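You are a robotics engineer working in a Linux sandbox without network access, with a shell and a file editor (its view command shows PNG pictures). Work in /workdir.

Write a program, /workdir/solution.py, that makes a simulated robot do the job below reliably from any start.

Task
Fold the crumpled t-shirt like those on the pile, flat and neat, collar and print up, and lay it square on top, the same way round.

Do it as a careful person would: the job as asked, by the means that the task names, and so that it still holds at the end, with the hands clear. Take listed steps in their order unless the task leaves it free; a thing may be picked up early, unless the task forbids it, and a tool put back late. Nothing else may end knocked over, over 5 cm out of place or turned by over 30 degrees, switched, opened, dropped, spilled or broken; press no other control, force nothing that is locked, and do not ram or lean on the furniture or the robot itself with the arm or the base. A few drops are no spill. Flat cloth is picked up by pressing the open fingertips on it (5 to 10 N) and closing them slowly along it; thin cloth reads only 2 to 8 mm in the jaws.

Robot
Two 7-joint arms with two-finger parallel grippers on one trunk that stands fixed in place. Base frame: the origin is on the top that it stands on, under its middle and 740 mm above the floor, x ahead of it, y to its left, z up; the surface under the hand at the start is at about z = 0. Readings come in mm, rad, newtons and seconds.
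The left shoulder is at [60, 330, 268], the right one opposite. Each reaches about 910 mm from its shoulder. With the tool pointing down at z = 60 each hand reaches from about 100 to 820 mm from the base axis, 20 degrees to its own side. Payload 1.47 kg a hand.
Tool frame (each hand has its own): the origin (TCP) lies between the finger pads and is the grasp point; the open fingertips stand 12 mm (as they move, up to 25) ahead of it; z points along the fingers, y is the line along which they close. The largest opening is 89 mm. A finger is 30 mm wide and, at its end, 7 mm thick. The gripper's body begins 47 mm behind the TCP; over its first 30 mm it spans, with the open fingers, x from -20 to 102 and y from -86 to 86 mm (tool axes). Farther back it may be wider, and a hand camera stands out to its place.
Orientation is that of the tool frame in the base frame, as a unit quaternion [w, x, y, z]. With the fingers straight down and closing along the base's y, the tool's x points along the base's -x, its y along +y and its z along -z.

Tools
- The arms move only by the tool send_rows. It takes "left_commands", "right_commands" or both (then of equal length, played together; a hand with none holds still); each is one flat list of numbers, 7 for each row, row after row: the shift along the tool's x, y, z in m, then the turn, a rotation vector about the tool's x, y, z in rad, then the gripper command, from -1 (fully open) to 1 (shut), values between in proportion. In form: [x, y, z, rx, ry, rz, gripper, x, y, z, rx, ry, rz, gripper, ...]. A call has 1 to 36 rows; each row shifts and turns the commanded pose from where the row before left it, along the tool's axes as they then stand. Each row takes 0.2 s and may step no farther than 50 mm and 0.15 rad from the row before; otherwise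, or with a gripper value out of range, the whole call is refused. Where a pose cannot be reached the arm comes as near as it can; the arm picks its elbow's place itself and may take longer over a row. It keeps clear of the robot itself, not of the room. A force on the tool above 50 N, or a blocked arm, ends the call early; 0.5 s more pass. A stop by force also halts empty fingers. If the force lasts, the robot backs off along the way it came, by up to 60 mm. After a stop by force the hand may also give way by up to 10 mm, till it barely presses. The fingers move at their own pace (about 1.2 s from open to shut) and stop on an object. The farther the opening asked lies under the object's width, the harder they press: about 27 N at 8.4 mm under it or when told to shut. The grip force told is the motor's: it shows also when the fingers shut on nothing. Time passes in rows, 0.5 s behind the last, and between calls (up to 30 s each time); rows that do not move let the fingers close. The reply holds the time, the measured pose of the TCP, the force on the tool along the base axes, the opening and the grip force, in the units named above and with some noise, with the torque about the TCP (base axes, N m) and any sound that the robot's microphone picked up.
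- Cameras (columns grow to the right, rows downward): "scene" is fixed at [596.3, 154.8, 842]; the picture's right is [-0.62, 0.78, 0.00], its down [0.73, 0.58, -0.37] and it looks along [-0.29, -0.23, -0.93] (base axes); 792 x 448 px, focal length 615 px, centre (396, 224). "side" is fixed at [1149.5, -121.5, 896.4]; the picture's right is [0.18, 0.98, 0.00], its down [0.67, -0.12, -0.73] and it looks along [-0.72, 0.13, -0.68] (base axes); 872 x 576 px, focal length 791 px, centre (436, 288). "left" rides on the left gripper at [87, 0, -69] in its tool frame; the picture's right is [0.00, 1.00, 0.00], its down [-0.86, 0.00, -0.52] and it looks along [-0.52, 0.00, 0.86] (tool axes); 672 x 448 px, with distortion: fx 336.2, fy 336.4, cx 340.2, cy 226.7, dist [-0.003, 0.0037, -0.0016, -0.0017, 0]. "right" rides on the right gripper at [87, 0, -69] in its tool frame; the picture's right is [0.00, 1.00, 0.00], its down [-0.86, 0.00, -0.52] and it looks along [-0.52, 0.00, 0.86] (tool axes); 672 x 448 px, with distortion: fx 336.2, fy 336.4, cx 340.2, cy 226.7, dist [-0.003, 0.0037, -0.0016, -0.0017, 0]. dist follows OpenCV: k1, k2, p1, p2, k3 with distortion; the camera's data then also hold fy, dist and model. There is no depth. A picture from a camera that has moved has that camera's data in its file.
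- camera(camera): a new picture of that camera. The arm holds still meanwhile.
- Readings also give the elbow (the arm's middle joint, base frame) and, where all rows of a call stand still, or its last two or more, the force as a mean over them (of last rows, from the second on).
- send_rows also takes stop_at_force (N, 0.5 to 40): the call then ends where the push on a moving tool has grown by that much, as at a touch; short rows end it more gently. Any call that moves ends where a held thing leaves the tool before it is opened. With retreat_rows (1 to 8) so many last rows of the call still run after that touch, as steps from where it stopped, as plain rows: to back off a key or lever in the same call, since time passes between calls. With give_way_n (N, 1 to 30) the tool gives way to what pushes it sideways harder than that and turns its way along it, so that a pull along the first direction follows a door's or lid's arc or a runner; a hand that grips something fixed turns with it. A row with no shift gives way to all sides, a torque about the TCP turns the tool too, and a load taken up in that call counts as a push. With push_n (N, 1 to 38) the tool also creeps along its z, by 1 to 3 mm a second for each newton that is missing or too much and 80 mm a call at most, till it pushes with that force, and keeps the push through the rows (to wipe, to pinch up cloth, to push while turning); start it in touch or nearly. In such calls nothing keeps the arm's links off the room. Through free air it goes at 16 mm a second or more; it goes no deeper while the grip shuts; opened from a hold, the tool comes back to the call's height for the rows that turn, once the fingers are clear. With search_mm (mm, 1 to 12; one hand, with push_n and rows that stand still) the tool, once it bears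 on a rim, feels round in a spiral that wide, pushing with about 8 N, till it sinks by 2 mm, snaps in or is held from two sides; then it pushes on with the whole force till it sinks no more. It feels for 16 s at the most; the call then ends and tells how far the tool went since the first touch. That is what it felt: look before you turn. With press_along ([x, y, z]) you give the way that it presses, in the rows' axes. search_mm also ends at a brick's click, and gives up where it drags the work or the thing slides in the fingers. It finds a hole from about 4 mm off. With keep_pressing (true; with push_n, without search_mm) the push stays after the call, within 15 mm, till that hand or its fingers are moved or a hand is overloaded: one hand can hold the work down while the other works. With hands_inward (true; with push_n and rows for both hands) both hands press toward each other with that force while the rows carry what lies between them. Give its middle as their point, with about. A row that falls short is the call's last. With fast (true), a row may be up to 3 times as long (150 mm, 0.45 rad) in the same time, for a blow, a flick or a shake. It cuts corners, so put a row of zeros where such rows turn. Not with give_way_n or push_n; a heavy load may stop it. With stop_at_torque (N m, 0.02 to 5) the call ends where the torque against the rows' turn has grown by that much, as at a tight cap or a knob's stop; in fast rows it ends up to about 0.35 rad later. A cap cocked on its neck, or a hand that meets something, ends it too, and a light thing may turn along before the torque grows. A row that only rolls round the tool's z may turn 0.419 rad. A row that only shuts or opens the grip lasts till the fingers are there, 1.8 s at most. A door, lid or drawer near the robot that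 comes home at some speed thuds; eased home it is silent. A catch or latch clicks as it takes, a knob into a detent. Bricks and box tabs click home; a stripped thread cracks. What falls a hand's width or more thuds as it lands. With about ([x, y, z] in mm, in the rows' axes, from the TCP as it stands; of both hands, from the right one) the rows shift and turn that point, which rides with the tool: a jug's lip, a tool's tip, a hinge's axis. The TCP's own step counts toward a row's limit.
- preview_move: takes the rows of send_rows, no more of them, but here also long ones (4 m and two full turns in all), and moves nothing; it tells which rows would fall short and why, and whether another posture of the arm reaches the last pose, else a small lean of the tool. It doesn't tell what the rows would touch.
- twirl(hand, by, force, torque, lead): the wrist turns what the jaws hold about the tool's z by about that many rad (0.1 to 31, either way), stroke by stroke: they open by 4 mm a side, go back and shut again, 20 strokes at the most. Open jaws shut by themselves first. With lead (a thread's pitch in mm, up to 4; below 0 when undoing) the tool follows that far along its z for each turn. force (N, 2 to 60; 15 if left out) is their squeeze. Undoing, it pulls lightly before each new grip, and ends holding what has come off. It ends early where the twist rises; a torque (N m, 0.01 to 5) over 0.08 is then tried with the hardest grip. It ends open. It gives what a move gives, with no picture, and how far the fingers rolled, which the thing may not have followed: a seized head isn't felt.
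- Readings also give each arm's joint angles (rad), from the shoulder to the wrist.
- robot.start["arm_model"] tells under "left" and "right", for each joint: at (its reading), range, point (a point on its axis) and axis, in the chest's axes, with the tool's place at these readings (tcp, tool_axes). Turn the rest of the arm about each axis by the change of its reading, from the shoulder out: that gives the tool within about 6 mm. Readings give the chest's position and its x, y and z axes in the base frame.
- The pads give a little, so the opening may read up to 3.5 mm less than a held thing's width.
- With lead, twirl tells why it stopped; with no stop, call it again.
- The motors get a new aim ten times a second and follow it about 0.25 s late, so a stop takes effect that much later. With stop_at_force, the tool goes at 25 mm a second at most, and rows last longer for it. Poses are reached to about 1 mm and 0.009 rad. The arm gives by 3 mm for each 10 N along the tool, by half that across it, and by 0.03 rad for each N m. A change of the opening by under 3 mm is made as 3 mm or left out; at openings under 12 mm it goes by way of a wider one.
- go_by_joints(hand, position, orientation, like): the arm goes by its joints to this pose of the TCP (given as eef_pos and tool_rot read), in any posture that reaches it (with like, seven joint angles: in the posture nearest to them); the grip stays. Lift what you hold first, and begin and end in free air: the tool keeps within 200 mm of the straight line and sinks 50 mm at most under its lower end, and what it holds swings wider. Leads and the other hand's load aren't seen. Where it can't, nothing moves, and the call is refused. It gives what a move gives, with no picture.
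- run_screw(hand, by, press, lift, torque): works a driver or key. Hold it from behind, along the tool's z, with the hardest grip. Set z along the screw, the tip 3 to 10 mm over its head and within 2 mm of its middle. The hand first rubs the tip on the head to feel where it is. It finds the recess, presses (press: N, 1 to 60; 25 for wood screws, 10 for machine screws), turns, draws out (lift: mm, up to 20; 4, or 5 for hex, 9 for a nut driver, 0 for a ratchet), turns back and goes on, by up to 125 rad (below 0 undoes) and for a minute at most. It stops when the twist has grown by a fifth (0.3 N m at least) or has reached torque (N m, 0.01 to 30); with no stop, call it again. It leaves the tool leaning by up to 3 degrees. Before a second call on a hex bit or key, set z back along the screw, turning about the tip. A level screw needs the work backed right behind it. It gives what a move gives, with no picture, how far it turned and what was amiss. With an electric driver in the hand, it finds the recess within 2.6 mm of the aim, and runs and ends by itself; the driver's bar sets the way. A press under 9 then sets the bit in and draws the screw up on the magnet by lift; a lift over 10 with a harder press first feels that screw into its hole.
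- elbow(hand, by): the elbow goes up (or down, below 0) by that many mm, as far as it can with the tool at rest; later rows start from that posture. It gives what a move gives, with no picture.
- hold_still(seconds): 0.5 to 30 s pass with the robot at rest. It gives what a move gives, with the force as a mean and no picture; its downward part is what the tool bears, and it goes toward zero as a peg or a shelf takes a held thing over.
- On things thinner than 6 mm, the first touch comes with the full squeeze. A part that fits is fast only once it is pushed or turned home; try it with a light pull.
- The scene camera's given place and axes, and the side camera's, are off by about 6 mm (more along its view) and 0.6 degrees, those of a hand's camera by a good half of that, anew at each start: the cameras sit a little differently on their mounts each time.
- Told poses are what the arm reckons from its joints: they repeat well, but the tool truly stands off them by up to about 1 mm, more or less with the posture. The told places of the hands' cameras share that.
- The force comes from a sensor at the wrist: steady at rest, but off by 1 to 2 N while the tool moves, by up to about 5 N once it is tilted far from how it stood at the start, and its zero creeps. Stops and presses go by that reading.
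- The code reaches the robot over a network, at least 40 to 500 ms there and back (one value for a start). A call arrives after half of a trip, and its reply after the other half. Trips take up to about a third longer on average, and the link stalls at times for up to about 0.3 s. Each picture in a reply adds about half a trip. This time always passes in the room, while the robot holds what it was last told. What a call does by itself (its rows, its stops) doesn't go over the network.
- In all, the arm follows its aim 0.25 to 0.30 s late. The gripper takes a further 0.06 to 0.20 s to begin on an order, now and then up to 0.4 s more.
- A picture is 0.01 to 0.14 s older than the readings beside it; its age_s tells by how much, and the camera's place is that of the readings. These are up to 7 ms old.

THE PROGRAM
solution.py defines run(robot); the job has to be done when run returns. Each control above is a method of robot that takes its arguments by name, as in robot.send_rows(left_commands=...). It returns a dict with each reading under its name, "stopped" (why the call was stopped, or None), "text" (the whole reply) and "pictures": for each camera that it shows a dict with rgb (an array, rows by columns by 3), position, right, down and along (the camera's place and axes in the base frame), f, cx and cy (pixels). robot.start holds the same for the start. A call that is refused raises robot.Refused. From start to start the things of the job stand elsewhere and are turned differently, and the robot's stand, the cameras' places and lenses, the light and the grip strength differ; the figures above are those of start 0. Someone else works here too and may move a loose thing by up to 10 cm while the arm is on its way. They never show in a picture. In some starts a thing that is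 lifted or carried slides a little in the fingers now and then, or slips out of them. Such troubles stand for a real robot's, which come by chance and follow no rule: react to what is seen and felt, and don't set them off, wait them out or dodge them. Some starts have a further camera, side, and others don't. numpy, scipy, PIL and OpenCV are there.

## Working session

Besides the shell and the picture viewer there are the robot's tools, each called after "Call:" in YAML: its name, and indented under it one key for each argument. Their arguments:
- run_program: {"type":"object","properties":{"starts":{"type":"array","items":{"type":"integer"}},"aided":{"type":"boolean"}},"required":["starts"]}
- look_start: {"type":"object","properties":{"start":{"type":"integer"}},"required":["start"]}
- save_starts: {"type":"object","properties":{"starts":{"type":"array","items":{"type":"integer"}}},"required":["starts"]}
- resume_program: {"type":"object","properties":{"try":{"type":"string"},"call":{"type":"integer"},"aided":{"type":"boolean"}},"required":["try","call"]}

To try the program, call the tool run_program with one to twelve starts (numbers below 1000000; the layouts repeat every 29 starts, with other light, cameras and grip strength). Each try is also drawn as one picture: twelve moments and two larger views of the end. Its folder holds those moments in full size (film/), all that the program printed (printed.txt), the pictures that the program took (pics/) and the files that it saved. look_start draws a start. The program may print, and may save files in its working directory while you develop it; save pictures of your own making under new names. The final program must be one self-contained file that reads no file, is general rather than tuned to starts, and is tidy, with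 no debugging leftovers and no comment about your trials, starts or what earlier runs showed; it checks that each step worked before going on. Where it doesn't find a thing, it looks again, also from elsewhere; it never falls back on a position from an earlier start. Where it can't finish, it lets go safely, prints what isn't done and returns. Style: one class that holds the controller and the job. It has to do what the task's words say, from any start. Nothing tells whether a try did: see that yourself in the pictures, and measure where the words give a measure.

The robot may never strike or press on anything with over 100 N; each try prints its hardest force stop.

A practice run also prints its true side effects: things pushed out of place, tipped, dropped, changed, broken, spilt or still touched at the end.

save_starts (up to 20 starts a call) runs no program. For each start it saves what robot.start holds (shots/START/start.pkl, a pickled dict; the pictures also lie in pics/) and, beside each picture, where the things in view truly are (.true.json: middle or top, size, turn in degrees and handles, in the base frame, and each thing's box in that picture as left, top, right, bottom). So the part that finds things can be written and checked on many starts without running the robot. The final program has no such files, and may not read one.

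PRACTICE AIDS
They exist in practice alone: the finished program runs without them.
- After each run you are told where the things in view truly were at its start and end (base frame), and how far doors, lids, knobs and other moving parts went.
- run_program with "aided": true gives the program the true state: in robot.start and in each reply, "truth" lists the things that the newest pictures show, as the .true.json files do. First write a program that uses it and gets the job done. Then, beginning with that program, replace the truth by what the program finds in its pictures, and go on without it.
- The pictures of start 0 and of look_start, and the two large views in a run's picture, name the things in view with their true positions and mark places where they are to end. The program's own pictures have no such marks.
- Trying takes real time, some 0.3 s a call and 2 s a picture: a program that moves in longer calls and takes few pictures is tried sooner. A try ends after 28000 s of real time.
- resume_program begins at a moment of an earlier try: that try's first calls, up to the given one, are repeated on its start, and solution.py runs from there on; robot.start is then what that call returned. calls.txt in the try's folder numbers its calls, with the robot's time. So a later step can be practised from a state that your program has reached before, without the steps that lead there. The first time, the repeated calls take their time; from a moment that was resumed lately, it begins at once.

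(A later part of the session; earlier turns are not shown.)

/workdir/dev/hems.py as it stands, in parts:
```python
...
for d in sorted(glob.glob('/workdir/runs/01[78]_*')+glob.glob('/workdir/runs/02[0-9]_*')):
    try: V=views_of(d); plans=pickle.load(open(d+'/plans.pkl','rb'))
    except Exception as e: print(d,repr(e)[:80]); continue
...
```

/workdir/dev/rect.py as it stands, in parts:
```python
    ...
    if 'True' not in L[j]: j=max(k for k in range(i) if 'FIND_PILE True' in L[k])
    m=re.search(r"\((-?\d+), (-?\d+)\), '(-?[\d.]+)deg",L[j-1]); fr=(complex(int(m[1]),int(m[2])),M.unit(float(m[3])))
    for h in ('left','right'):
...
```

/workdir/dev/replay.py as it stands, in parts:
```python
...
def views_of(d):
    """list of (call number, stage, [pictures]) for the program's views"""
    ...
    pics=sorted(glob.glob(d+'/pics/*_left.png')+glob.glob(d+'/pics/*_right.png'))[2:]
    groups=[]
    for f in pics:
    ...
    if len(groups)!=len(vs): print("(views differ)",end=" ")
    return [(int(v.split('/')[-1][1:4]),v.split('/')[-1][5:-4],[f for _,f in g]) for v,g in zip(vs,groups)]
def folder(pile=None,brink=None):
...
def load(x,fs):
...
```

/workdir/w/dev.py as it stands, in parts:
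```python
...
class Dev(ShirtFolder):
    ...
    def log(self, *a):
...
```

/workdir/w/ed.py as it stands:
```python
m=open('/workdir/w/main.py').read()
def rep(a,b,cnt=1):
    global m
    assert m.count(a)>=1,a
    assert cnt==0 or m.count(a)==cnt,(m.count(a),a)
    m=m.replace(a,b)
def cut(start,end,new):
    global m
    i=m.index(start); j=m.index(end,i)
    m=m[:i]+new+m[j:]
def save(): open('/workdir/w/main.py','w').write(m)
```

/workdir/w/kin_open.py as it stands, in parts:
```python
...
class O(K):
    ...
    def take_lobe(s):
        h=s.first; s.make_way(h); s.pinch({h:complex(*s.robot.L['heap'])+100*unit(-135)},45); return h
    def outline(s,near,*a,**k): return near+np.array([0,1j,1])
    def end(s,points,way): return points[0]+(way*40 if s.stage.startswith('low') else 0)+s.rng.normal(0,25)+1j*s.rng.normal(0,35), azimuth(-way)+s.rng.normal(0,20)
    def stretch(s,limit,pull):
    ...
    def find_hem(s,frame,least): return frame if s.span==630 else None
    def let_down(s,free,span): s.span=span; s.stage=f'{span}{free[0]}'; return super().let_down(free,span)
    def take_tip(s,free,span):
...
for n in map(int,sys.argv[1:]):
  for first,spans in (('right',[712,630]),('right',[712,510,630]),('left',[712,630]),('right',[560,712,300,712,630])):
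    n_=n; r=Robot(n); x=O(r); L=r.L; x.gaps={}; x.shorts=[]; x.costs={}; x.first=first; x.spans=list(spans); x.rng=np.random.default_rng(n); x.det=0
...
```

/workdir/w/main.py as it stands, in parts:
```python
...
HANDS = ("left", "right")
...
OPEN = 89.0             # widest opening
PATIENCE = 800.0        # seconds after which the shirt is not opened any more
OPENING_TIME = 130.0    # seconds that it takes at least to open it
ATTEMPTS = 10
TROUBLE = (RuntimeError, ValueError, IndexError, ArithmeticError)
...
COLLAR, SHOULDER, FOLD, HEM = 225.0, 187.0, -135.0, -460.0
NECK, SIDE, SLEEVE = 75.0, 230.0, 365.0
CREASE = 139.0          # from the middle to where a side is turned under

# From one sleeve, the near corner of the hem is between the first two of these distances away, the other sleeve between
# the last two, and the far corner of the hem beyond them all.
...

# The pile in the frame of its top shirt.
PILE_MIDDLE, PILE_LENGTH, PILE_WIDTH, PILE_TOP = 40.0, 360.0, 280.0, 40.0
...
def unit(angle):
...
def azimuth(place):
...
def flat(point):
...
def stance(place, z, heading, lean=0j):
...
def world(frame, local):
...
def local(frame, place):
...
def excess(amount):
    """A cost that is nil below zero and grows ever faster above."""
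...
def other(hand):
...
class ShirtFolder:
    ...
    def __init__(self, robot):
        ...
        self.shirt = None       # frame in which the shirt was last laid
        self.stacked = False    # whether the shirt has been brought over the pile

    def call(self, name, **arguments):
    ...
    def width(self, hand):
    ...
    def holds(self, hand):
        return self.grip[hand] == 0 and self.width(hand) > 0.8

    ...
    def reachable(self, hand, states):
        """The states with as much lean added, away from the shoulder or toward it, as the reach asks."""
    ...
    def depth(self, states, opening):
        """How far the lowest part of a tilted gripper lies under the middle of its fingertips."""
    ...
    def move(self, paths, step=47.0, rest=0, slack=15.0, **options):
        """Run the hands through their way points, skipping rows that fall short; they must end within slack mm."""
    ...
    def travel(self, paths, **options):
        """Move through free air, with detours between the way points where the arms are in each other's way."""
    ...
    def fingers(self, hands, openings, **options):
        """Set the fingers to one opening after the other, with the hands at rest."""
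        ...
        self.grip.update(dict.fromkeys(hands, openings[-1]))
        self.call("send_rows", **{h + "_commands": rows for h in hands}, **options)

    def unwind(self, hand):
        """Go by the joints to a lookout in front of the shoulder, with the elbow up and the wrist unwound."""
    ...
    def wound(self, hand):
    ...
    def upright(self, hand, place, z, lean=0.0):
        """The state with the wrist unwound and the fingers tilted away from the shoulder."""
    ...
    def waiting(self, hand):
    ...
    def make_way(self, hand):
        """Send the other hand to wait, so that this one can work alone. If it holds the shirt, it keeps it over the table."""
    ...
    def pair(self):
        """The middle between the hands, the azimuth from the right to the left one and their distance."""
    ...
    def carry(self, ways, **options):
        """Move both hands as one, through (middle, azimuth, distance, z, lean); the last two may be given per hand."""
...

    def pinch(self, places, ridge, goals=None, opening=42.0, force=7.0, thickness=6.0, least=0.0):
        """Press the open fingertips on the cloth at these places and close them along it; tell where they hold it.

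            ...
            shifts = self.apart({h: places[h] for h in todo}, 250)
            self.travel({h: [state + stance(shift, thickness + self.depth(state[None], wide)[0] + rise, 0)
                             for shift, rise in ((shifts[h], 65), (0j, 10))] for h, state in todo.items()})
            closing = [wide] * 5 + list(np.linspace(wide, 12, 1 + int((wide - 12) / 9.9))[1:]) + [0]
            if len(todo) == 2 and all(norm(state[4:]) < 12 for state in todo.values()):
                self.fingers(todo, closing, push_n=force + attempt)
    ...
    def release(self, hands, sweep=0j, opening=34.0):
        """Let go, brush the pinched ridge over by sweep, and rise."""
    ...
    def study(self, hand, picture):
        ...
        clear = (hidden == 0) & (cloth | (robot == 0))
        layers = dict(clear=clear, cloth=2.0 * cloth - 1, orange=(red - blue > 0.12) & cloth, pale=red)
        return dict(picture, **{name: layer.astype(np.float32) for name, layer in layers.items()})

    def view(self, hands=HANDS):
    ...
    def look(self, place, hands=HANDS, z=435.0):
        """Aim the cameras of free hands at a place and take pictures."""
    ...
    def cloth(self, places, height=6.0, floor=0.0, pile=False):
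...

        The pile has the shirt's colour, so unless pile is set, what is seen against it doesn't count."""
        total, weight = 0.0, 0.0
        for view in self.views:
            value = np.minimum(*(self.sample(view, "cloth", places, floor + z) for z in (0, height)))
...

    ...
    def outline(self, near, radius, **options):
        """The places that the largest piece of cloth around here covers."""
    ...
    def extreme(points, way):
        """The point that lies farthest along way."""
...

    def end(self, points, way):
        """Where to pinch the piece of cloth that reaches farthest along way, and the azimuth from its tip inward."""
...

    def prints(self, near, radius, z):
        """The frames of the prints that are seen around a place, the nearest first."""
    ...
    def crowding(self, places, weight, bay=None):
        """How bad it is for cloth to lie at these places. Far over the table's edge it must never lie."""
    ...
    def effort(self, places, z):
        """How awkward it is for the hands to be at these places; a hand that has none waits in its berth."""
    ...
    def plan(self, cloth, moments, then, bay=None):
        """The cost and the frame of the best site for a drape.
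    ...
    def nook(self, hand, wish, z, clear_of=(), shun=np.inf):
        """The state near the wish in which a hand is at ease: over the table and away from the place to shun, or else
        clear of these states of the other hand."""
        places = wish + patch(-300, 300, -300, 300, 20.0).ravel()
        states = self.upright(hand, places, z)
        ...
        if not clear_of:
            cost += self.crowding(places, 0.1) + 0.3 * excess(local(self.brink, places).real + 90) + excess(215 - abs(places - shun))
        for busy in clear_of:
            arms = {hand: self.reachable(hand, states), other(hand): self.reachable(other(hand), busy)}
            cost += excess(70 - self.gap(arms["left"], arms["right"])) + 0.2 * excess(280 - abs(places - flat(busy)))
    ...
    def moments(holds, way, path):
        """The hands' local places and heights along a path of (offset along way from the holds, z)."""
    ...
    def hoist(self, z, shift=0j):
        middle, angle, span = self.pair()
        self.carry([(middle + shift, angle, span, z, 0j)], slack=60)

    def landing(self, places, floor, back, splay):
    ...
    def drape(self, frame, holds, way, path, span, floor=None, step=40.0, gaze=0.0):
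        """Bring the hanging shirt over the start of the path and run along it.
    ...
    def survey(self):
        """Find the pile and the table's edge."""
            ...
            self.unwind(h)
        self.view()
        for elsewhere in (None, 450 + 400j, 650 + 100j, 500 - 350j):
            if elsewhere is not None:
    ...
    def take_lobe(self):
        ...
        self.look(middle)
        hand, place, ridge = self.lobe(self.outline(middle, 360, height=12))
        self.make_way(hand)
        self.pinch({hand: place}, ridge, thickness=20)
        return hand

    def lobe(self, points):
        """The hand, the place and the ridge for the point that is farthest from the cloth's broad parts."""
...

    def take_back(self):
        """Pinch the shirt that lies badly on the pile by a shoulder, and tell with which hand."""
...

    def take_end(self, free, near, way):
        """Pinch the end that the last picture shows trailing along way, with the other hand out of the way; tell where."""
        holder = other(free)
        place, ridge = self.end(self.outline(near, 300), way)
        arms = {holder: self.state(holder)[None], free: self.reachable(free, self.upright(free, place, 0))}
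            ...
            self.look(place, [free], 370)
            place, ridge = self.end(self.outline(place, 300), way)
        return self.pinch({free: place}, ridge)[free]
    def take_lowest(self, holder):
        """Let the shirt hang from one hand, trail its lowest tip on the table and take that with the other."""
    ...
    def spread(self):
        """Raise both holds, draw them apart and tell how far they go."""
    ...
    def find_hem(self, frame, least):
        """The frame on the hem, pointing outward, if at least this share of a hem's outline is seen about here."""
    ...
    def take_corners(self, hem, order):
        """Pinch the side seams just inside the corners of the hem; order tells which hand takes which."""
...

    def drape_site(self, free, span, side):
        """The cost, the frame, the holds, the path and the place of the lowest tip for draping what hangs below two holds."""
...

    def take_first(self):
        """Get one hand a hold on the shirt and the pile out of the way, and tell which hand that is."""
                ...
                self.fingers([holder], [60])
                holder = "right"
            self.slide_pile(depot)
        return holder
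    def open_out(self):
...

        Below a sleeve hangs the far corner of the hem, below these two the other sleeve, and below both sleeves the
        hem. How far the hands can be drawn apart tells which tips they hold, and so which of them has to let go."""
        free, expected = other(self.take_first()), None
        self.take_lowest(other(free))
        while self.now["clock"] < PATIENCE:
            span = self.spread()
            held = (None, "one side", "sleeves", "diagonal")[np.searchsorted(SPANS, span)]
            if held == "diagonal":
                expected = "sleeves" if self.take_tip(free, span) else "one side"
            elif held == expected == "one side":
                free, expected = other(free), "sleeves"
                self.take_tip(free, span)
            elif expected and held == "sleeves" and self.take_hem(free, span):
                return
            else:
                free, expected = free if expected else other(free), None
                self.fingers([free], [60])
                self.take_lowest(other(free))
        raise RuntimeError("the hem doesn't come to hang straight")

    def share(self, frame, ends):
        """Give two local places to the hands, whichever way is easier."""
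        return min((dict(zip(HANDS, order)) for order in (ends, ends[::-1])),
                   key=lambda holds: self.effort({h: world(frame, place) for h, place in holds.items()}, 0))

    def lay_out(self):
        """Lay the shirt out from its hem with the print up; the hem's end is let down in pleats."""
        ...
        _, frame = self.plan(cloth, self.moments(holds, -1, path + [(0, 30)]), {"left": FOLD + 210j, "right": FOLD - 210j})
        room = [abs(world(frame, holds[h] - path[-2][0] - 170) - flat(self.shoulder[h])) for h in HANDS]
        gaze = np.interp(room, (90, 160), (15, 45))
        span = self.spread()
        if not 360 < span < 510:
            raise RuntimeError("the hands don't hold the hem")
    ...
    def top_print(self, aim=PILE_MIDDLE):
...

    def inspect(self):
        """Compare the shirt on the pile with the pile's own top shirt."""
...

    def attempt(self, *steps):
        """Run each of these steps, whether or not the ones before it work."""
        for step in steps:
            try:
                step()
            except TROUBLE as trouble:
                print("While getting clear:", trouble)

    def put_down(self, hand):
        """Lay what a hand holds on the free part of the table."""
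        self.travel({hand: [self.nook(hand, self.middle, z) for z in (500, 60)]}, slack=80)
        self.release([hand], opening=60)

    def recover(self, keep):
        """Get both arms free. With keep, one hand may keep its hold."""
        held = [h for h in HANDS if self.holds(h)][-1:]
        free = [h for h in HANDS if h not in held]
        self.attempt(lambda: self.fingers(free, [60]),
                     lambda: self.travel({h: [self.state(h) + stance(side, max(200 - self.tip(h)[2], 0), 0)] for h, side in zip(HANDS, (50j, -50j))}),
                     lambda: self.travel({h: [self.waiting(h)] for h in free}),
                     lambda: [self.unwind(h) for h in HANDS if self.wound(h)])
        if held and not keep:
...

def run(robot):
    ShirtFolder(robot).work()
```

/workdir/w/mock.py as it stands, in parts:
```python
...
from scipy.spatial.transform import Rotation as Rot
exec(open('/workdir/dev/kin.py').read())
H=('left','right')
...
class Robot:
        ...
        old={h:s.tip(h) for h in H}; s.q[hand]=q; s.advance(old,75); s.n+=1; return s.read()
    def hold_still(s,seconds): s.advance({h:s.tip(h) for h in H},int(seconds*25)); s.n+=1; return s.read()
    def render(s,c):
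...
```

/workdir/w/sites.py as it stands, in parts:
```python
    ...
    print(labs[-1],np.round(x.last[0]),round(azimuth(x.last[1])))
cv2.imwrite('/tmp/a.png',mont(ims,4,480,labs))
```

View /workdir/start0/pics/000_side.png

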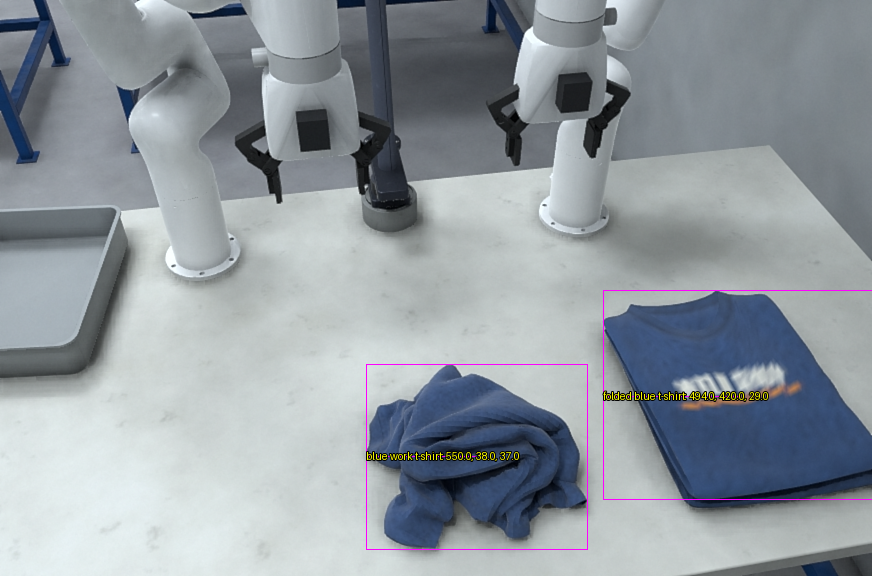

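```bash
cd /workdir/w; cat > /tmp/e1.py <<'E'
exec(open('ed.py').read())
rep('PATIENCE = 800.0 ','PATIENCE = 600.0 ')
rep('OPENING_TIME = 130.0    #','OPENING_TIME = 100.0    #')
cut("# From one sleeve, the near corner","# The pile in the frame",'''# How far the hands can be drawn apart when they hold these parts of it.
HEM_SPAN, SLEEVE_SPAN, DIAGONAL_SPAN = (360.0, 510.0), (545.0, 695.0), 655.0

''')
rep('''        self.stacked = False    # whether the shirt has been brought over the pile
''','''        self.hold = None        # "sleeve" or "hem", where it is known by what the shirt is held
        self.lifted = False     # whether the present step has lifted the shirt
        self.stacked = False    # whether the shirt has been brought over the pile
''')
rep("return self.grip[hand] == 0 and self.width(hand) > 0.8","return self.grip[hand] == 0 and 0.8 < self.width(hand) < 20")
rep('''        self.call("send_rows", **{h + "_commands": rows for h in hands}, **options)
''','''        stopped = self.call("send_rows", **{h + "_commands": rows for h in hands}, **options)["stopped"]
        if stopped and "push_n" in options:
            raise RuntimeError("a pinch was stopped: " + stopped)
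''')
# pinch
rep("thickness=6.0, least=0.0):","thickness=6.0, least=1.9):")
cut("            self.travel({h: [state + stance(shift, thickness","            if len(todo) == 2 and all",'''            above = {h: state + stance(0j, thickness + self.depth(state[None], wide)[0] + 10, 0) for h, state in todo.items()}
            self.travel({h: [state + stance(shifts[h], 55, 0)] for h, state in above.items()}, slack=40)
            for h in filter(self.wound, todo):
                self.attempt(lambda: self.call("elbow", hand=h, by=200))
            self.travel({h: [state] for h, state in above.items()})
            sinking = 5 + 5 * attempt + 7 * any(state[2] > 0 for state in todo.values())
            closing = [wide] * sinking + list(np.linspace(wide, 12, 1 + int((wide - 12) / 9.9))[1:]) + [0]
''')
# seeing
rep('''        layers = dict(clear=clear, cloth=2.0 * cloth - 1, orange=(red - blue > 0.12) & cloth, pale=red)
''','''        amid = cv2.morphologyEx(cloth.astype(np.uint8), cv2.MORPH_CLOSE, np.ones((45, 45))) > 0
        layers = dict(clear=clear, cloth=2.0 * cloth - 1, orange=(red - blue > 0.12) & (red > 1.2 * blue) & amid, pale=red)
''')
cut("    def end(self, points, way):","    def prints(",'''    def end(self, points, way, turns=(0,)):
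        """Where to pinch the most pointed end of the cloth about this way, and the azimuth from its tip inward."""
        tips = [self.extreme(points, way * unit(turn)) for turn in turns]
        tip = min(tips, key=lambda tip: np.count_nonzero(abs(points - tip) < 60))
        inward = azimuth(points[abs(points - tip) < 45].mean() - tip)
        return tip + 26 * unit(inward), inward

''')
rep("place, ridge = self.end(self.outline(near, 300), way)","place, ridge = self.end(self.outline(near, 300), way, (0, 18, -18))")
rep("place, ridge = self.end(self.outline(place, 300), way)","place, ridge = self.end(self.outline(place, 300), way, (0, 18, -18))")
rep('''or else
        clear of these states of the other hand."""''','''or else
        clear of these states of the other hand."""''')
rep("away from the place to shun","away from the places to shun")
rep('''            cost += self.crowding(places, 0.1) + 0.3 * excess(local(self.brink, places).real + 90) + excess(215 - abs(places - shun))
''','''            cost += self.crowding(places, 0.1) + 0.3 * excess(local(self.brink, places).real + 90)
            cost += excess(215 - abs(places[:, None] - shun).min(1))
''')
rep('''        middle, angle, span = self.pair()
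        self.carry([(middle + shift''','''        middle, angle, span = self.pair()
        self.lifted = True
        self.carry([(middle + shift''')
# opening
rep('''        hand, place, ridge = self.lobe(self.outline(middle, 360, height=12))
        self.make_way(hand)
        self.pinch({hand: place}, ridge, thickness=20)
''','''        points = self.outline(middle, 420 if self.shirt else 360, height=12)
        hand, place, ridge = self.shirt and self.sleeve(points) or self.lobe(points)
        self.make_way(hand)
        self.pinch({hand: place}, ridge, thickness=20)
        self.hold = "sleeve"
''')
cut("    def take_back(self):","    def take_end(",'''    def sleeve(self, points):
        """If the shirt still lies flat: the hand, the place and the ridge for a sleeve on that hand's side of the print."""
        for frame in self.prints(points.mean(), 250, 8):
            if abs(frame[0] - self.pile[0]) > 150:
                tips = {h: world(frame, 80 + side * SLEEVE) for h, side in zip(HANDS, (1j, -1j))}
                hand = min(HANDS, key=lambda h: self.effort({h: tips[h]}, 0) + self.crowding(tips[h], 1))
                return (hand, *self.end(points, tips[hand] - frame[0]))
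        return None

    def take_back(self):
        """Pinch the shirt that lies badly on the pile by its collar alone, so that it unfolds, and tell with which hand."""
        frame = self.top_print() or self.pile
        self.make_way("left")
        self.pinch({"left": world(frame, complex(COLLAR - 4, NECK - 8))}, azimuth(-frame[1]), opening=56, thickness=12)
        self.hold = None
        return "left"

''')
cut("    def drape_site(self","    def take_first(",'''    def drape_site(self, free, span, side, hem):
        """The cost and the frame for draping what hangs below two holds, the hem or else a single tip, and in that frame
        the holds, their path, where the hands go afterwards and where the tips come to lie."""
        holds = {"left": side * span / 2, "right": -side * span / 2}
        rests = {h: (0.55 if hem or h == free else 0.8) * place - 235 for h, place in holds.items()}
        if hem:
            path, tips = [(-60, 575), (180, 335)], -20 + SIDE * np.array([1j, 0, -1j])
            cloth = [(place, weight) for way in (1j, -1j) for place, weight in (
                (10 + SIDE * way, 1), (-30 + SIDE * way, 1), (-90 + SIDE * way, 0.2), (-20, 0.5), (-230 + 150 * way, 0.03), (-300, 0.02))]
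            then = {"left": side * 210 - 30, "right": -side * 210 - 30}
        else:
            path, tip = [(-110, 490), (170, 310)], 0.4 * holds[free]
            cloth = [(tip + 20 + 50j, 1), (tip + 20 - 50j, 1), (tip - 80, 1), (-tip, 0.05), (tip - 210, 0.1), (-tip - 210, 0.1)]
            then, tips = {**rests, free: tip}, np.array([tip])
        return (*self.plan(cloth, self.moments(holds, -1, path) + [(rests, 120)], then), holds, path, rests, tips)

    def let_down(self, free, span, hem):
        """Drape what hangs below the two holds, let go with one hand and look with it.

        Tells the frame of the drape, the holds in it, and where the tips are expected."""
        holder = other(free)
        sites = [self.drape_site(free, span, side, hem) for side in (1j, -1j)]
        _, frame, holds, path, rests, tips = min(sites, key=lambda site: site[0])
        self.drape(frame, holds, -1, path, span - 12)
        tips = world(frame, tips)
        nook = self.nook(free, world(frame, rests[free]), 120, shun=tips)
        aside = self.nook(holder, world(frame, 0.8 * holds[holder] - 230), 200, [nook, self.upright(free, tips.mean(), 0)])
        self.travel({free: [nook], holder: [aside]}, slack=80)
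        self.release([free], opening=60)
        self.look(tips.mean(), [free], 400)
        return frame, holds, tips

    def take_tip(self, free, span):
        """Exchange one hand's hold for the tip that hangs below the two, and tell whether that hung on this hand's side."""
        frame, holds, (tip,) = self.let_down(free, span, hem=False)
        return (local(frame, self.take_end(free, tip, frame[1])) / holds[free]).real > 0

    def take_hem(self, free):
        """Tell whether the hem hangs below the two holds. If it does, exchange them for its corners."""
        holder, span = other(free), self.spread()
        if not SLEEVE_SPAN[0] < span < SLEEVE_SPAN[1]:
            return False
        frame, holds, tips = self.let_down(free, span, hem=True)
        if not self.find_hem(frame, 0.91):
            return False
        self.travel({holder: [self.nook(holder, world(frame, 0.5 * holds[holder] - 245), 120, shun=tips)]}, slack=80)
        self.release([holder], opening=60)
        self.look(world(frame, -40))
        hem = self.find_hem(frame, 0.75)
        if not hem:
            raise RuntimeError("the hem doesn't lie flat")
        self.take_corners(hem, HANDS if holds["left"].imag > 0 else HANDS[::-1])
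        self.hold = "hem"
        return True

''')
rep('''                holder = "right"
            self.slide_pile(depot)''','''                holder, self.hold = "right", None
            self.slide_pile(depot)''')
cut("        Below a sleeve hangs the far corner","    def share(",'''        Below a sleeve hangs the far corner of the hem, below these two the other sleeve, and below both sleeves the
        hem. Where that doesn't come out, the surer of the two holds is kept and the round begins again. A hand that
        keeps to one side of the shirt brings the same face up as before; one that changes sides brings up the other."""
        holder = self.take_first()
        while self.now["clock"] < PATIENCE:
            free = other(holder)
            self.take_lowest(holder)
            span = self.spread()
            if span > DIAGONAL_SPAN and self.hold == "hem":
                holder, free = free, holder
            if span <= DIAGONAL_SPAN:
                holder, self.hold = free, None
            elif not self.take_tip(free, span):
                holder, self.hold = free, "sleeve"
            else:
                holder, self.hold = (holder, None) if self.hold == "sleeve" else (free, "sleeve")
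                if self.take_hem(other(holder)):
                    return
            if self.holds(other(holder)):
                self.fingers([other(holder)], [60])
        raise RuntimeError("the hem doesn't come to hang straight")

''')
rep('''        room = [abs(world(frame, holds[h] - path[-2][0] - 170) - flat(self.shoulder[h])) for h in HANDS]
        gaze = np.interp(room, (90, 160), (15, 45))
''','''        gaze = np.array([self.gaze(h, world(frame, holds[h] - path[-2][0]), path[-2][1], frame[1]) for h in HANDS])
''')
rep("if not 360 < span < 510:","if not HEM_SPAN[0] < span < HEM_SPAN[1]:")
rep('''        self.view()
        prints = [found''','''        self.hold = None
        self.view()
        prints = [found''')
rep('''    def lay_out(self):''','''    def gaze(self, hand, place, z, way):
        """How far a hand at this place can tilt along way before its wrist comes too near its shoulder or the mast."""
        tilts = np.arange(15.0, np.interp(abs(place - 170 * way - flat(self.shoulder[hand])), (90, 160), (15, 45)) + 1)
        wrist, flange = self.wrist(hand, stance(place, z, 0, tilts * way))
        return tilts[np.minimum(abs(flat(wrist)), abs(flat(flange)) + 10) > 85].max(initial=15)

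    def lay_out(self):''')
rep('''    def inspect(self):''','''    def pat(self):
        """Press down both corners of the fold, where the cloth bunches up."""
        for place in world(self.pile, FOLD + 17 + (CREASE - 27) * np.array([1j, -1j])):
            hand = min(HANDS, key=lambda h: abs(place - flat(self.shoulder[h])))
            state = self.reachable(hand, self.upright(hand, place, PILE_TOP))
            state = state[0] + stance(0j, self.depth(state, 16)[0], 0)
            self.make_way(hand)
            self.grip[hand] = 16
            self.travel({hand: [state + stance(0j, z, 0) for z in (130, 75, 50, 32)]}, slack=40)
            self.move({hand: [state + stance(0j, 5, 0)]}, stop_at_force=5, slack=40)
            self.move({hand: [state + stance(0j, z, 0) for z in (40, 130)]}, step=25, slack=40)

    def inspect(self):''')
cut("    def attempt(self","    def put_down(",'''    def attempt(self, *steps):
        """Run each of these steps, whether or not the ones before it work."""
        for step in steps:
            try:
                step()
            except TROUBLE as trouble:
                print("Going on although", trouble)

    def twice(self, step):
        """Run a step, and once more if it fails before it has lifted the shirt."""
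        self.lifted = False
        try:
            step()
        except TROUBLE as trouble:
            if self.lifted:
                raise
            print("Trying again:", trouble)
            self.get_clear([])
            step()

''')
cut("    def recover(self","def run(robot)",'''    def get_clear(self, held):
        """Let go with all hands but these, and get both arms free."""
        free = [h for h in HANDS if h not in held]
        self.attempt(lambda: self.fingers(free, [60]),
                     lambda: self.travel({h: [self.state(h) + stance(side, max(200 - self.tip(h)[2], 0), 0)]
                                          for h, side in zip(HANDS, (50j, -50j))}),
                     lambda: self.travel({h: [self.waiting(h)] for h in free}),
                     lambda: [self.unwind(h) for h in HANDS if self.wound(h)])

    def recover(self, keep):
        """Get clear after a step that didn't work. With keep, a hand on which the shirt hangs may keep it."""
        held = [h for h in HANDS if self.holds(h) and self.tip(h)[2] > 60][:1]
        self.get_clear(held)
        if held and not keep:
            self.stacked = False
            self.attempt(lambda: self.put_down(held[0]), lambda: self.fingers(held, [60]))

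    def work(self):
        """Do the job, starting over from wherever the shirt is when a step doesn't work."""
        last = None
        for count in range(1, ATTEMPTS + 1):
            try:
                if not self.brink:
                    self.survey()
                self.open_out()
                self.lay_out()
                for step in (self.halve, self.draw_pile, self.tuck):
                    self.twice(step)
                self.attempt(self.pat)
                self.twice(self.inspect)
                break
            except TROUBLE as trouble:
                again = count < ATTEMPTS and self.now["clock"] + OPENING_TIME < PATIENCE
                print("Starting over:" if again else "The shirt isn't folded neatly onto the pile:", trouble)
                self.recover(keep=again and str(trouble) != last)
                if not again:
                    break
                last, self.views = str(trouble), []
        self.attempt(self.return_pile, lambda: self.travel({h: [self.waiting(h)] for h in HANDS}, slack=80))
        if self.home:
            print("The pile isn't back in its place.")


''')
save()
E
python3 /tmp/e1.py && python3 -c "import main" && python3 -m pyflakes main.py; cd /workdir; python3 /tmp/pr.py 023 022 021 | cut -c1-200
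```

```text
(views differ) 021_start11 112 (474+120j) -12 [[], [], []]
021_start11 129 (348+126j) 104 [[(np.complex128(22-9j), -113)], [(np.complex128(23-10j), -113)], []]
021_start12 53 (468+156j) -8 [[(np.complex128(-28-3j), -3)], [(np.complex128(-27-1j), -3)], [(np.complex128(-29-3j), -3)]]
021_start13 55 (498+0j) 0 [[], [], []]
021_start13 124 (498+0j) 0 [[(np.complex128(-29+13j), -3)], [(np.complex128(-24+10j), -3)], [(np.complex128(-34+15j), -4)]]
021_start14 110 (498-6j) 0 [[(np.complex128(-43-65j), -4)], [(np.complex128(-44-65j), -4)], [(np.complex128(-41-68j), -3)]]
021_start18 92 (474+78j) -12 [[], [], []]
021_start18 109 (348+126j) 104 [[(np.complex128(-32-47j), -112)], [(np.complex128(-32-47j), -112)], []]
(views differ) 021_start9 52 (498+6j) 0 [[], [], []]
022_start13 68 (474-102j) 12 [[], [], []]
022_start13 127 (498+0j) 0 [[(np.complex128(-55-2j), 1)], [(np.complex128(-50-5j), 0)], [(np.complex128(-60+1j), 0)]]
022_start35 54 (468+132j) -10 [[(np.complex128(15-4j), -7)], [(np.complex128(14-18j), -6)], [(np.complex128(17+9j), -7)]]
022_start40 54 (474+132j) -10 [[(np.complex128(-62-13j), -1)], [(np.complex128(-65-14j), -1)], [(np.complex128(-60-13j), -1)]]
022_start43 53 (498-6j) 0 [[(np.complex128(-33-8j), -2)], [(np.complex128(-31-5j), -2)], [(np.complex128(-36-10j), -2)]]
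022_start47 65 (480+84j) -10 [[], [], []]
022_start48 64 (456+54j) -14 [[(np.complex128(-18+14j), -2)], [], [(np.complex128(-16+14j), -4)]]
022_start49 65 (462+126j) -10 [[(np.complex128(-10-5j), -4)], [], [(np.complex128(-10-5j), -4)]]
022_start51 42 (474+120j) -12 [[], [], []]
022_start51 114 (474+120j) -12 [[(np.complex128(-60-24j), 1)], [(np.complex128(-56-27j), 1)], [(np.complex128(-65-19j), 0)]]
(views differ) 022_start55 77 (474-108j) 12 [[], [], []]
022_start56 53 (498+12j) 0 [[(np.complex128(-44+2j), 1)], [(np.complex128(-44-4j), 1)], [(np.complex128(-44+6j), 1)]]
023_start10 65 (468+132j) -10 [[(np.complex128(18+3j), -9)], [(np.complex128(17-9j), -10)], [(np.complex128(18+7j), -9)]]
023_start24 140 (462-60j) 14 [[], [], []]
023_start28 53 (462-30j) 14 [[(np.complex128(26-6j), -7)], [(np.complex128(28-10j), -8)], [(np.complex128(24-6j), -6)]]
023_start28 134 (462-30j) 14 [[], [], []]
023_start3 53 (492+6j) -2 [[(np.complex128(-42-7j), 1)], [(np.complex128(-41-6j), 2)], [(np.complex128(-44-8j), 1)]]
023_start30 100 (456+168j) -8 [[(np.complex128(-39+15j), -5)], [(np.complex128(-42+12j), -5)], [(np.complex128(-37+16j), -5)]]
023_start36 65 (468+174j) -6 [[(np.complex128(-8-19j), -9)], [(np.complex128(-7-24j), -9)], [(np.complex128(-8-17j), -9)]]
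023_start4 54 (462+30j) -14 [[(np.complex128(-21-10j), 2)], [(np.complex128(-21-14j), 1)], [(np.complex128(-22-3j), 2)]]
(views differ) 023_start40 57 (474+132j) -10 [[], [], []]
023_start47 62 (480+84j) -10 [[], [], []]
023_start55 53 (474-108j) 12 [[(np.complex128(-40-2j), 0)], [], [(np.complex128(-40-1j), 1)]]
023_start8 53 (468-6j) -10 [[(np.complex128(-54-8j), -6)], [(np.complex128(-56-9j), -5)], [(np.complex128(-52-8j), -6)]]
python3.13: No module named pyflakes
```

```bash
cd /workdir/w; cat > /tmp/e2.py <<'E'
exec(open('ed.py').read())
rep('''        total, weight = 0.0, 0.0
        for view in self.views:''','''        total = weight = np.zeros(np.shape(places))
        for view in self.views:''')
save()
s=open('mock.py').read()
if 'def elbow' not in s:
    s=s.replace("    def hold_still(","    def elbow(s,hand,by): return s.hold_still(1)\n    def hold_still(")
    open('mock.py','w').write(s)
s=open('kin_open.py').read()
s=s.replace("def let_down(s,free,span): s.span=span; s.stage=f'{span}{free[0]}'; return super().let_down(free,span)","def let_down(s,free,span,hem): s.span=span; s.stage=f'{span}{free[0]}'; return super().let_down(free,span,hem)")
s=s.replace("def end(s,points,way):","def end(s,points,way,*a):").replace("45); return h","45); s.hold='sleeve'; return h")
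s=s.replace("(('right',[712,630]),('right',[712,510,630]),('left',[712,630]),('right',[560,712,300,712,630]))","(('right',[712,630]),('left',[712,630]))")
open('kin_open.py','w').write(s)
E
python3 /tmp/e2.py; sed -n 1,40p kin_test.py | cut -c1-250
cat > /tmp/en.py <<'E'
import sys; sys.path.insert(0,'/workdir/dev')
from replay import *
N=['H0','H1','S2','S3','N']; ims=[]
for f in sorted(sum((glob.glob(f'runs/{b}*/log.txt') for b in sys.argv[1:]),[])):
    L=open(f).read().split('\n'); d=f[:-8]
    num=lambda l:int(l[1:l.index(']')]) if l.startswith('[') else -1
    fr=lambda l:(lambda m:(complex(int(m[1]),int(m[2])),unit(float(m[3]))))(re.search(r"\((-?\d+), (-?\d+)\), '(-?[\d.]+)deg",l))
    plans=pickle.load(open(d+'/plans.pkl','rb'))
    vs=views_of(d)
    for n,st,fs in vs:
        if st not in('take_tip','take_lowest'): continue
        P=[k for k,l in enumerate(L) if 0<=num(l)<n and 'PLAN' in l]
        k=len(P)-1
        if st=='take_tip' and plans[k-1][-1][0]<plans[k][-1][0]: k-=1
        frame=plans[k][-1][1]
        x=folder(plans[k][1],plans[k][2]); load(x,vs[0][2]); load(x,fs)
        way=frame[1] if st=='take_tip' else -frame[1]
        l=[l for l in L if num(l)==n and ' truth ' in l]
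        if not l: continue
        l=l[-1]; T=np.array(json.loads(l[l.index('[['):l.index(']]')+2])+[json.loads(l[l.index(']]')+3:l.index('{')])]); T=T[:,0]+1j*T[:,1]
        try: pts=x.outline(frame[0]+(100*frame[1] if st!='take_tip' else 0),330)
        except RuntimeError: continue
        a,b=x.end(pts,way)[0],x.end(pts,way,(0,18,-18))[0]
        nr=lambda p:f'{N[abs(T-p).argmin()]}:{abs(T-p).min():.0f}'
        print(d[5:],n,st,nr(a),nr(b),round(abs(a-b)),'<<<<' if abs(a-b)>15 else '')
E
cd /workdir; python3 /tmp/en.py 023 022 | grep -v " 0 $"
```

```text
"""kinematics only: lay_out .. stack on all layouts"""
import sys,os,numpy as np
src=open('mock.py').read(); exec(src[:src.index("if __name__")] if "if __name__" in src else src)
Cloth.step=lambda *a:None
Robot.render=lambda s,c:{}
exec(open('main.py').read())
for kv in os.environ.get('PV','').split(): k,v=kv.split('='); globals()[k]=float(v)
class K(ShirtFolder):
    stage='';
    def holds(s,h): return s.grip[h]==0
    def width(s,h): return 6.
    def view(s,*a): pass
    def find_pile(s,*a): return True
    def find_shirt(s,z): s.look(world(s.shirt,20)); return s.shirt
    def prints(s,near,*a): return [s.pile] if near==s.pile[0] else [(near,s.last[1])]
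    def plan(s,*a):
        c,s.last=super().plan(*a); s.costs.setdefault(s.stage,[]).append(round(c)); return c,s.last
    def shear(s,f): return 0.
    def squared(s,f,*a): return f,-140.
    def border(s,f,st,w,g,*a,**k): return g,1,0
    def edge(s,f,st,w,g,*a,**k): return g if g!=COLLAR else 210
    def stretch(s,limit,pull):
        span={'lay_out':440,'halve':475}.get(s.stage,limit/1.04); m,a,_=s.pair(); s.carry([(m,a,span,s.tip('left')[2],0j)],slack=80); return span
    def move(s,paths,*a,**k):
        t=s.tracks(paths,47.0); B=np.broadcast_arrays(*(t.get(h,s.state(h)[None]) for h in HANDS)); G=s.gap(*B); g=G.min()
        if g<15: print(n_,'  LOW',s.stage,sys._getframe(1).f_code.co_name,sys._getframe(2).f_code.co_name,round(g),G.argmin(),'/',len(G),[np.round(b[G.argmin()]).astype(int).tolist() for b in B])
        s.gaps[s.stage]=min(s.gaps.get(s.stage,999),round(g)); n=len(s.robot.short)
        try: super().move(paths,*a,**k)
        finally:
            if len(s.robot.short)>n: s.shorts.append((s.stage,s.robot.short[n][:40].strip(),[np.round(s.state(h)).astype(int).tolist() for h in HANDS]))
    def hoist(s,*a):
        s.took=[np.round(s.state(h)).astype(int).tolist()[3:] for h in HANDS],round(s.pair()[1]); super().hoist(*a)
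    def release(s,hands,*a,**k):
        if s.stage=='tuck': s.landed=[np.round(s.state(h)).astype(int).tolist() for h in HANDS]
        super().release(hands,*a,**k)
for n in map(int,sys.argv[1:]):
    n_=n; r=Robot(n); x=K(r); L=r.L; x.gaps={}; x.shorts=[]; x.costs={}; x.landed=None
    d=unit(L['yaw']+90); x.pile=(complex(*L['pile'])-41*d,d); v=complex(*r.v); x.brink=(v*L['edge'],v)
    pl=patch(300,440,-100,100,10.0); x.middle=pl.flat[np.argmin(x.trespass(pl)+0.3*abs(pl-400))]
    for h in HANDS: x.unwind(h)
022_start13 17 take_lowest S3:5 S3:4 3 
022_start13 76 take_lowest S2:37 S2:35 6 
022_start30 25 take_lowest H0:36 H0:36 1 
022_start30 71 take_lowest H0:18 H0:19 1 
022_start35 14 take_lowest H0:38 H0:34 4 
022_start36 25 take_lowest H0:33 H0:32 1 
022_start40 14 take_lowest H0:37 H0:34 3 
022_start43 14 take_lowest H0:37 H0:33 4 
022_start47 14 take_lowest S2:20 S2:20 1 
022_start47 73 take_lowest H1:35 H1:29 6 
022_start49 25 take_lowest H0:36 H0:33 3 
(views differ) 022_start55 14 take_lowest S3:35 S3:38 5 
023_start10 37 take_tip S3:33 S3:30 8 
023_start10 121 take_tip S2:29 N:87 272 <<<<
023_start10 130 take_lowest S3:22 S3:20 1 
023_start16 26 take_tip S3:30 S3:26 8 
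023_start16 57 take_lowest N:46 S3:31 59 <<<<
023_start16 69 take_tip N:31 N:38 15 
023_start16 86 take_lowest N:64 S3:23 87 <<<<
023_start16 107 take_tip S2:8 S2:11 5 
023_start16 116 take_lowest H1:51 H1:38 22 <<<<
023_start16 128 take_tip H0:32 S2:48 150 <<<<
023_start24 26 take_tip S3:28 S3:26 6 
023_start24 56 take_lowest S2:35 S2:28 14 
023_start24 68 take_tip S3:28 S3:27 3 
023_start24 80 take_tip S2:72 S2:86 15 
023_start24 109 take_tip S2:34 S2:28 12 
023_start28 26 take_tip S3:31 S3:25 10 
023_start28 61 take_lowest S3:15 S3:23 9 
023_start28 73 take_tip S2:29 S2:28 4 
023_start28 85 take_tip S3:29 S3:105 99 <<<<
023_start28 94 take_lowest H0:36 H0:32 4 
023_start28 106 take_tip S3:38 S3:32 12 
023_start28 142 take_lowest N:9 N:19 10 
023_start3 26 take_tip S3:27 S3:24 9 
023_start30 25 take_lowest H0:36 H0:34 2 
023_start30 37 take_tip H1:55 S3:27 61 <<<<
023_start30 54 take_lowest H0:37 H0:35 2 
023_start30 66 take_tip S3:71 S3:31 56 <<<<
023_start36 37 take_tip S3:28 S3:26 6 
023_start4 26 take_tip S3:27 S3:23 6 
(views differ) 023_start40 14 take_lowest H0:158 H0:170 100 <<<<
023_start40 26 take_tip H1:135 H1:134 5 
023_start47 35 take_tip S3:57 S3:31 41 <<<<
023_start47 70 take_lowest S2:60 S2:34 28 <<<<
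023_start47 82 take_tip S3:26 S3:25 5 
023_start47 94 take_tip S2:92 S2:100 79 <<<<
023_start47 103 take_lowest H1:36 H1:33 4 
023_start47 115 take_tip S2:38 S2:31 12 
023_start55 26 take_tip S3:36 S3:29 16 <<<<
023_start55 94 take_lowest N:12 N:10 4 
023_start55 115 take_lowest S2:30 N:18 65 <<<<
023_start55 124 take_lowest H0:47 H0:36 11 
023_start8 14 take_lowest H0:37 H0:36 1 
023_start8 26 take_tip S3:33 S3:23 19 <<<<
```

```bash
cd /workdir; python3 - <<'E'
import sys; sys.path.insert(0,'/workdir/dev')
from replay import *
ims=[]
for d,n in (('021_start11',112),('021_start13',55),('021_start18',92),('021_start9',52),('022_start13',68),('022_start47',65),('022_start51',42),('022_start55',77),('023_start40',57)):
    im=cv2.imread(f'runs/{d}/v{n:03d}_lay_out.jpg'); im=cv2.resize(im,(500,375)); cv2.putText(im,d,(5,15),0,0.5,(0,0,255),1); ims.append(im)
cv2.imwrite('/tmp/a.png',np.vstack([np.hstack(ims[i:i+3]) for i in (0,3,6)]))
E
```

```text
(no output)
```

View /tmp/a.png

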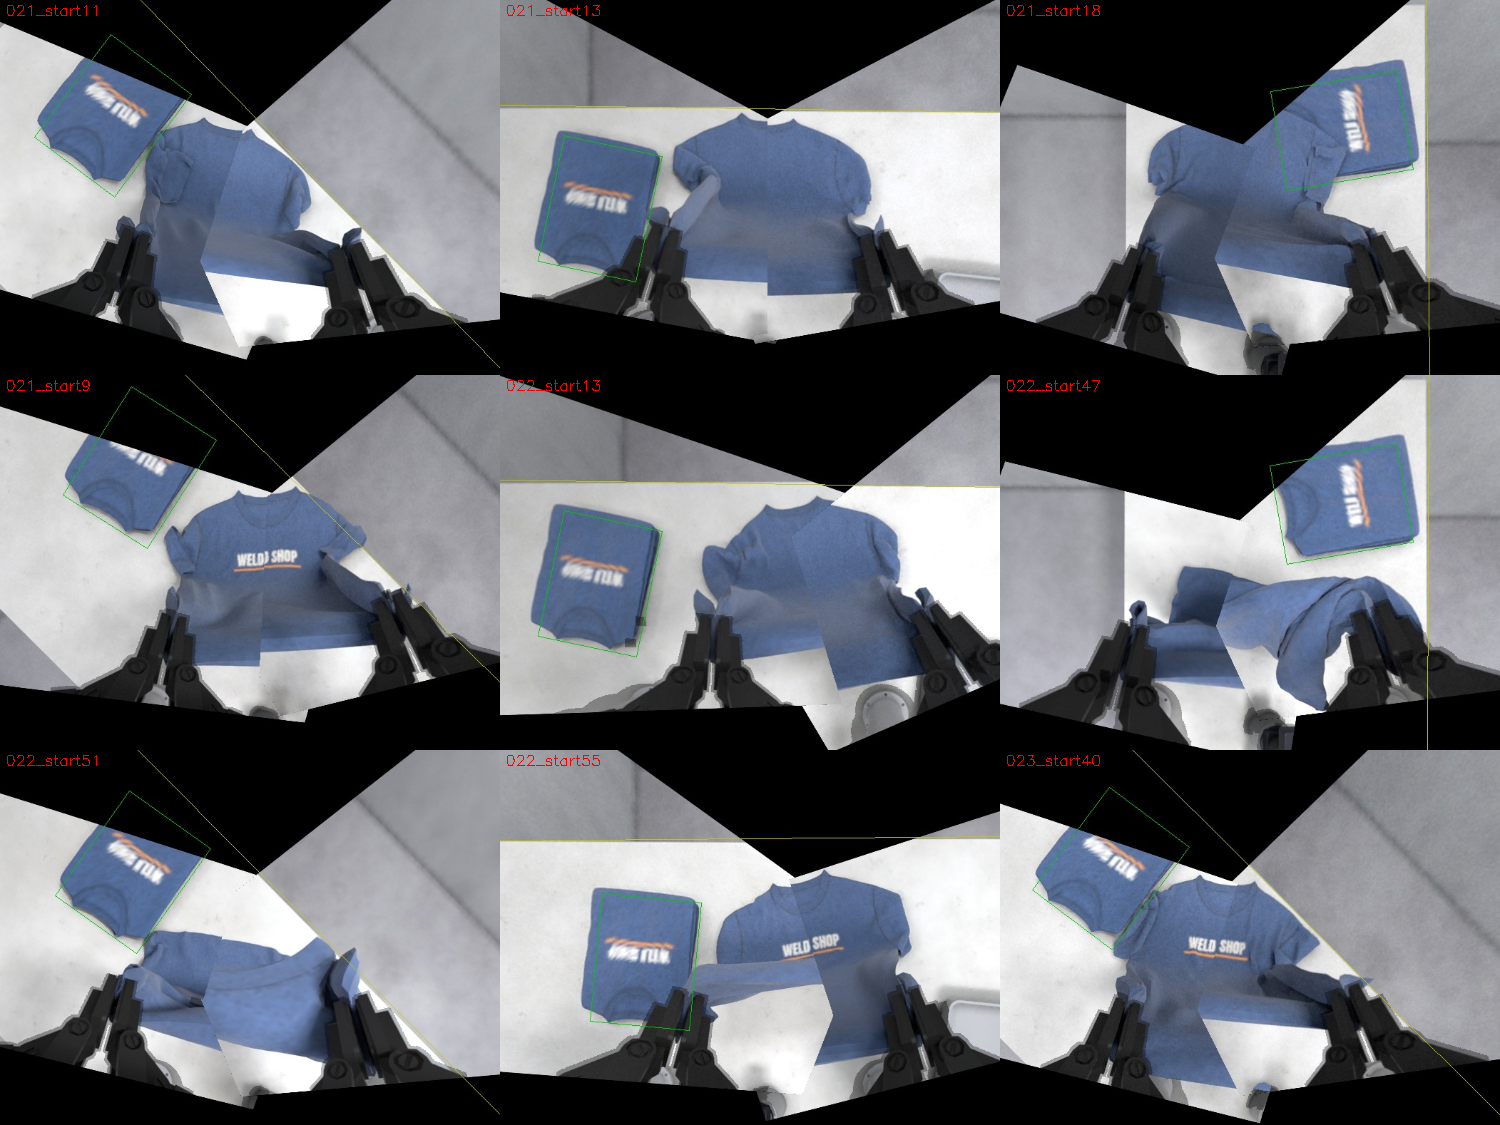

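```bash
cd /workdir; ls runs/023_start40/pics | grep png | sed -n 1,40p | tr '\n' ' '; grep -n camera runs/023_start40/calls.txt | head -12; grep -h -A1 "v0\|PRINTS" runs/021_start9/log.txt | grep "^\[52\]" | cut -c1-100; grep "^\[77\].*PRINTS" runs/022_start55/log.txt
```

```text
000_left.png 000_right.png 000_scene.png 000_side.png 004_left.png 005_right.png 007_left.png 009_right.png 020_left.png 029_side.png 037_left.png 046_side.png 054_left.png 061_left.png 062_right.png 077_side.png 079_left.png 080_right.png 086_left.png 087_right.png 095_side.png 101_left.png 110_left.png 118_left.png 119_side.png 121_left.png 122_right.png 130_side.png 132_side.png 138_left.png 139_side.png 144_side.png 149_left.png 150_side.png 155_side.png 160_left.png 161_side.png 166_left.png 167_right.png 169_left.png 3:3 8.3 s camera
4:4 8.9 s camera
6:6 13.3 s camera
7:7 13.8 s camera
14:14 38.3 s camera
20:20 60.7 s camera
26:26 75.3 s camera
32:32 95.0 s camera
38:38 107.2 s camera
43:43 116.7 s camera
44:44 117.3 s camera
54:54 160.8 s camera
[52] t=155 w=1943    PRINTS [[(460, 1), '3.0deg']]
[77] t=205 w=3002    PRINTS [[(429, -123), '11.7deg']]
```

```bash
cd /workdir; python3 - <<'E'
s=open('dev/replay.py').read()
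i=s.index("    groups=[]"); j=s.index("    return [(int")
s=s[:i]+'''    nums=[int(l.split()[0]) for l in calls if l[0].isdigit() and l.split()[-1]=='camera']
    allp=sorted(glob.glob(d+'/pics/*.png')); allp=[p for p in allp if '/000_' not in p]
    assert len(nums)==len(allp),(d,len(nums),len(allp))
    by={n:p for n,p in zip(nums,allp) if p in pics}
    groups=[]
    for v in vs:
        n=int(v.split('/')[-1][1:4]); groups.append([(k,by[k]) for k in (n-1,n) if k in by and not (k==n-1 and by[k].endswith('right.png'))])
'''+s[j:]
open('dev/replay.py','w').write(s)
E
python3 /tmp/pr.py 023_start40 022_start55 021_start9 | sed 's/np.complex128//g'; python3 /tmp/en.py 023_start40; ls dev/*.py w/*.py; cd w; (seq 0 28 | ALL=1 OMP_NUM_THREADS=1 OPENBLAS_NUM_THREADS=1 xargs -P 2 -n 5 python3 kin_open.py | sort -s -n > /tmp/kin.txt 2>&1 &)
```

```text
021_start9 52 (498+6j) 0 [[((-38-5j), 3)], [((-40+0j), 3)], [((-35-10j), 3)]]
022_start55 77 (474-108j) 12 [[((-49-7j), -1)], [((-51-13j), -1)], [((-47-5j), 0)]]
023_start40 57 (474+132j) -10 [[((-51+4j), 1)], [((-54+5j), 1)], [((-49+4j), 1)]]
023_start40 14 take_lowest H0:31 H0:30 1 
023_start40 26 take_tip S3:37 S3:30 13 
dev/base.py
dev/e1.py
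dev/e2.py
dev/e3.py
dev/ev.py
dev/geo.py
dev/hems.py
dev/kin.py
dev/mont.py
dev/ortho.py
dev/rect.py
dev/replay.py
dev/show.py
dev/sides.py
dev/stk.py
dev/t1.py
dev/t2.py
dev/t3.py
w/core.py
w/dev.py
w/ed.py
w/exp1.py
w/kin_open.py
w/kin_test.py
w/main.py
w/main_v1.py
w/main_v2.py
w/main_v3.py
w/main_v4.py
w/main_v5.py
w/main_v6.py
w/main_v7.py
w/main_v8.py
w/mock.py
w/sites.py
w/var.py
w/var_v2.py
```

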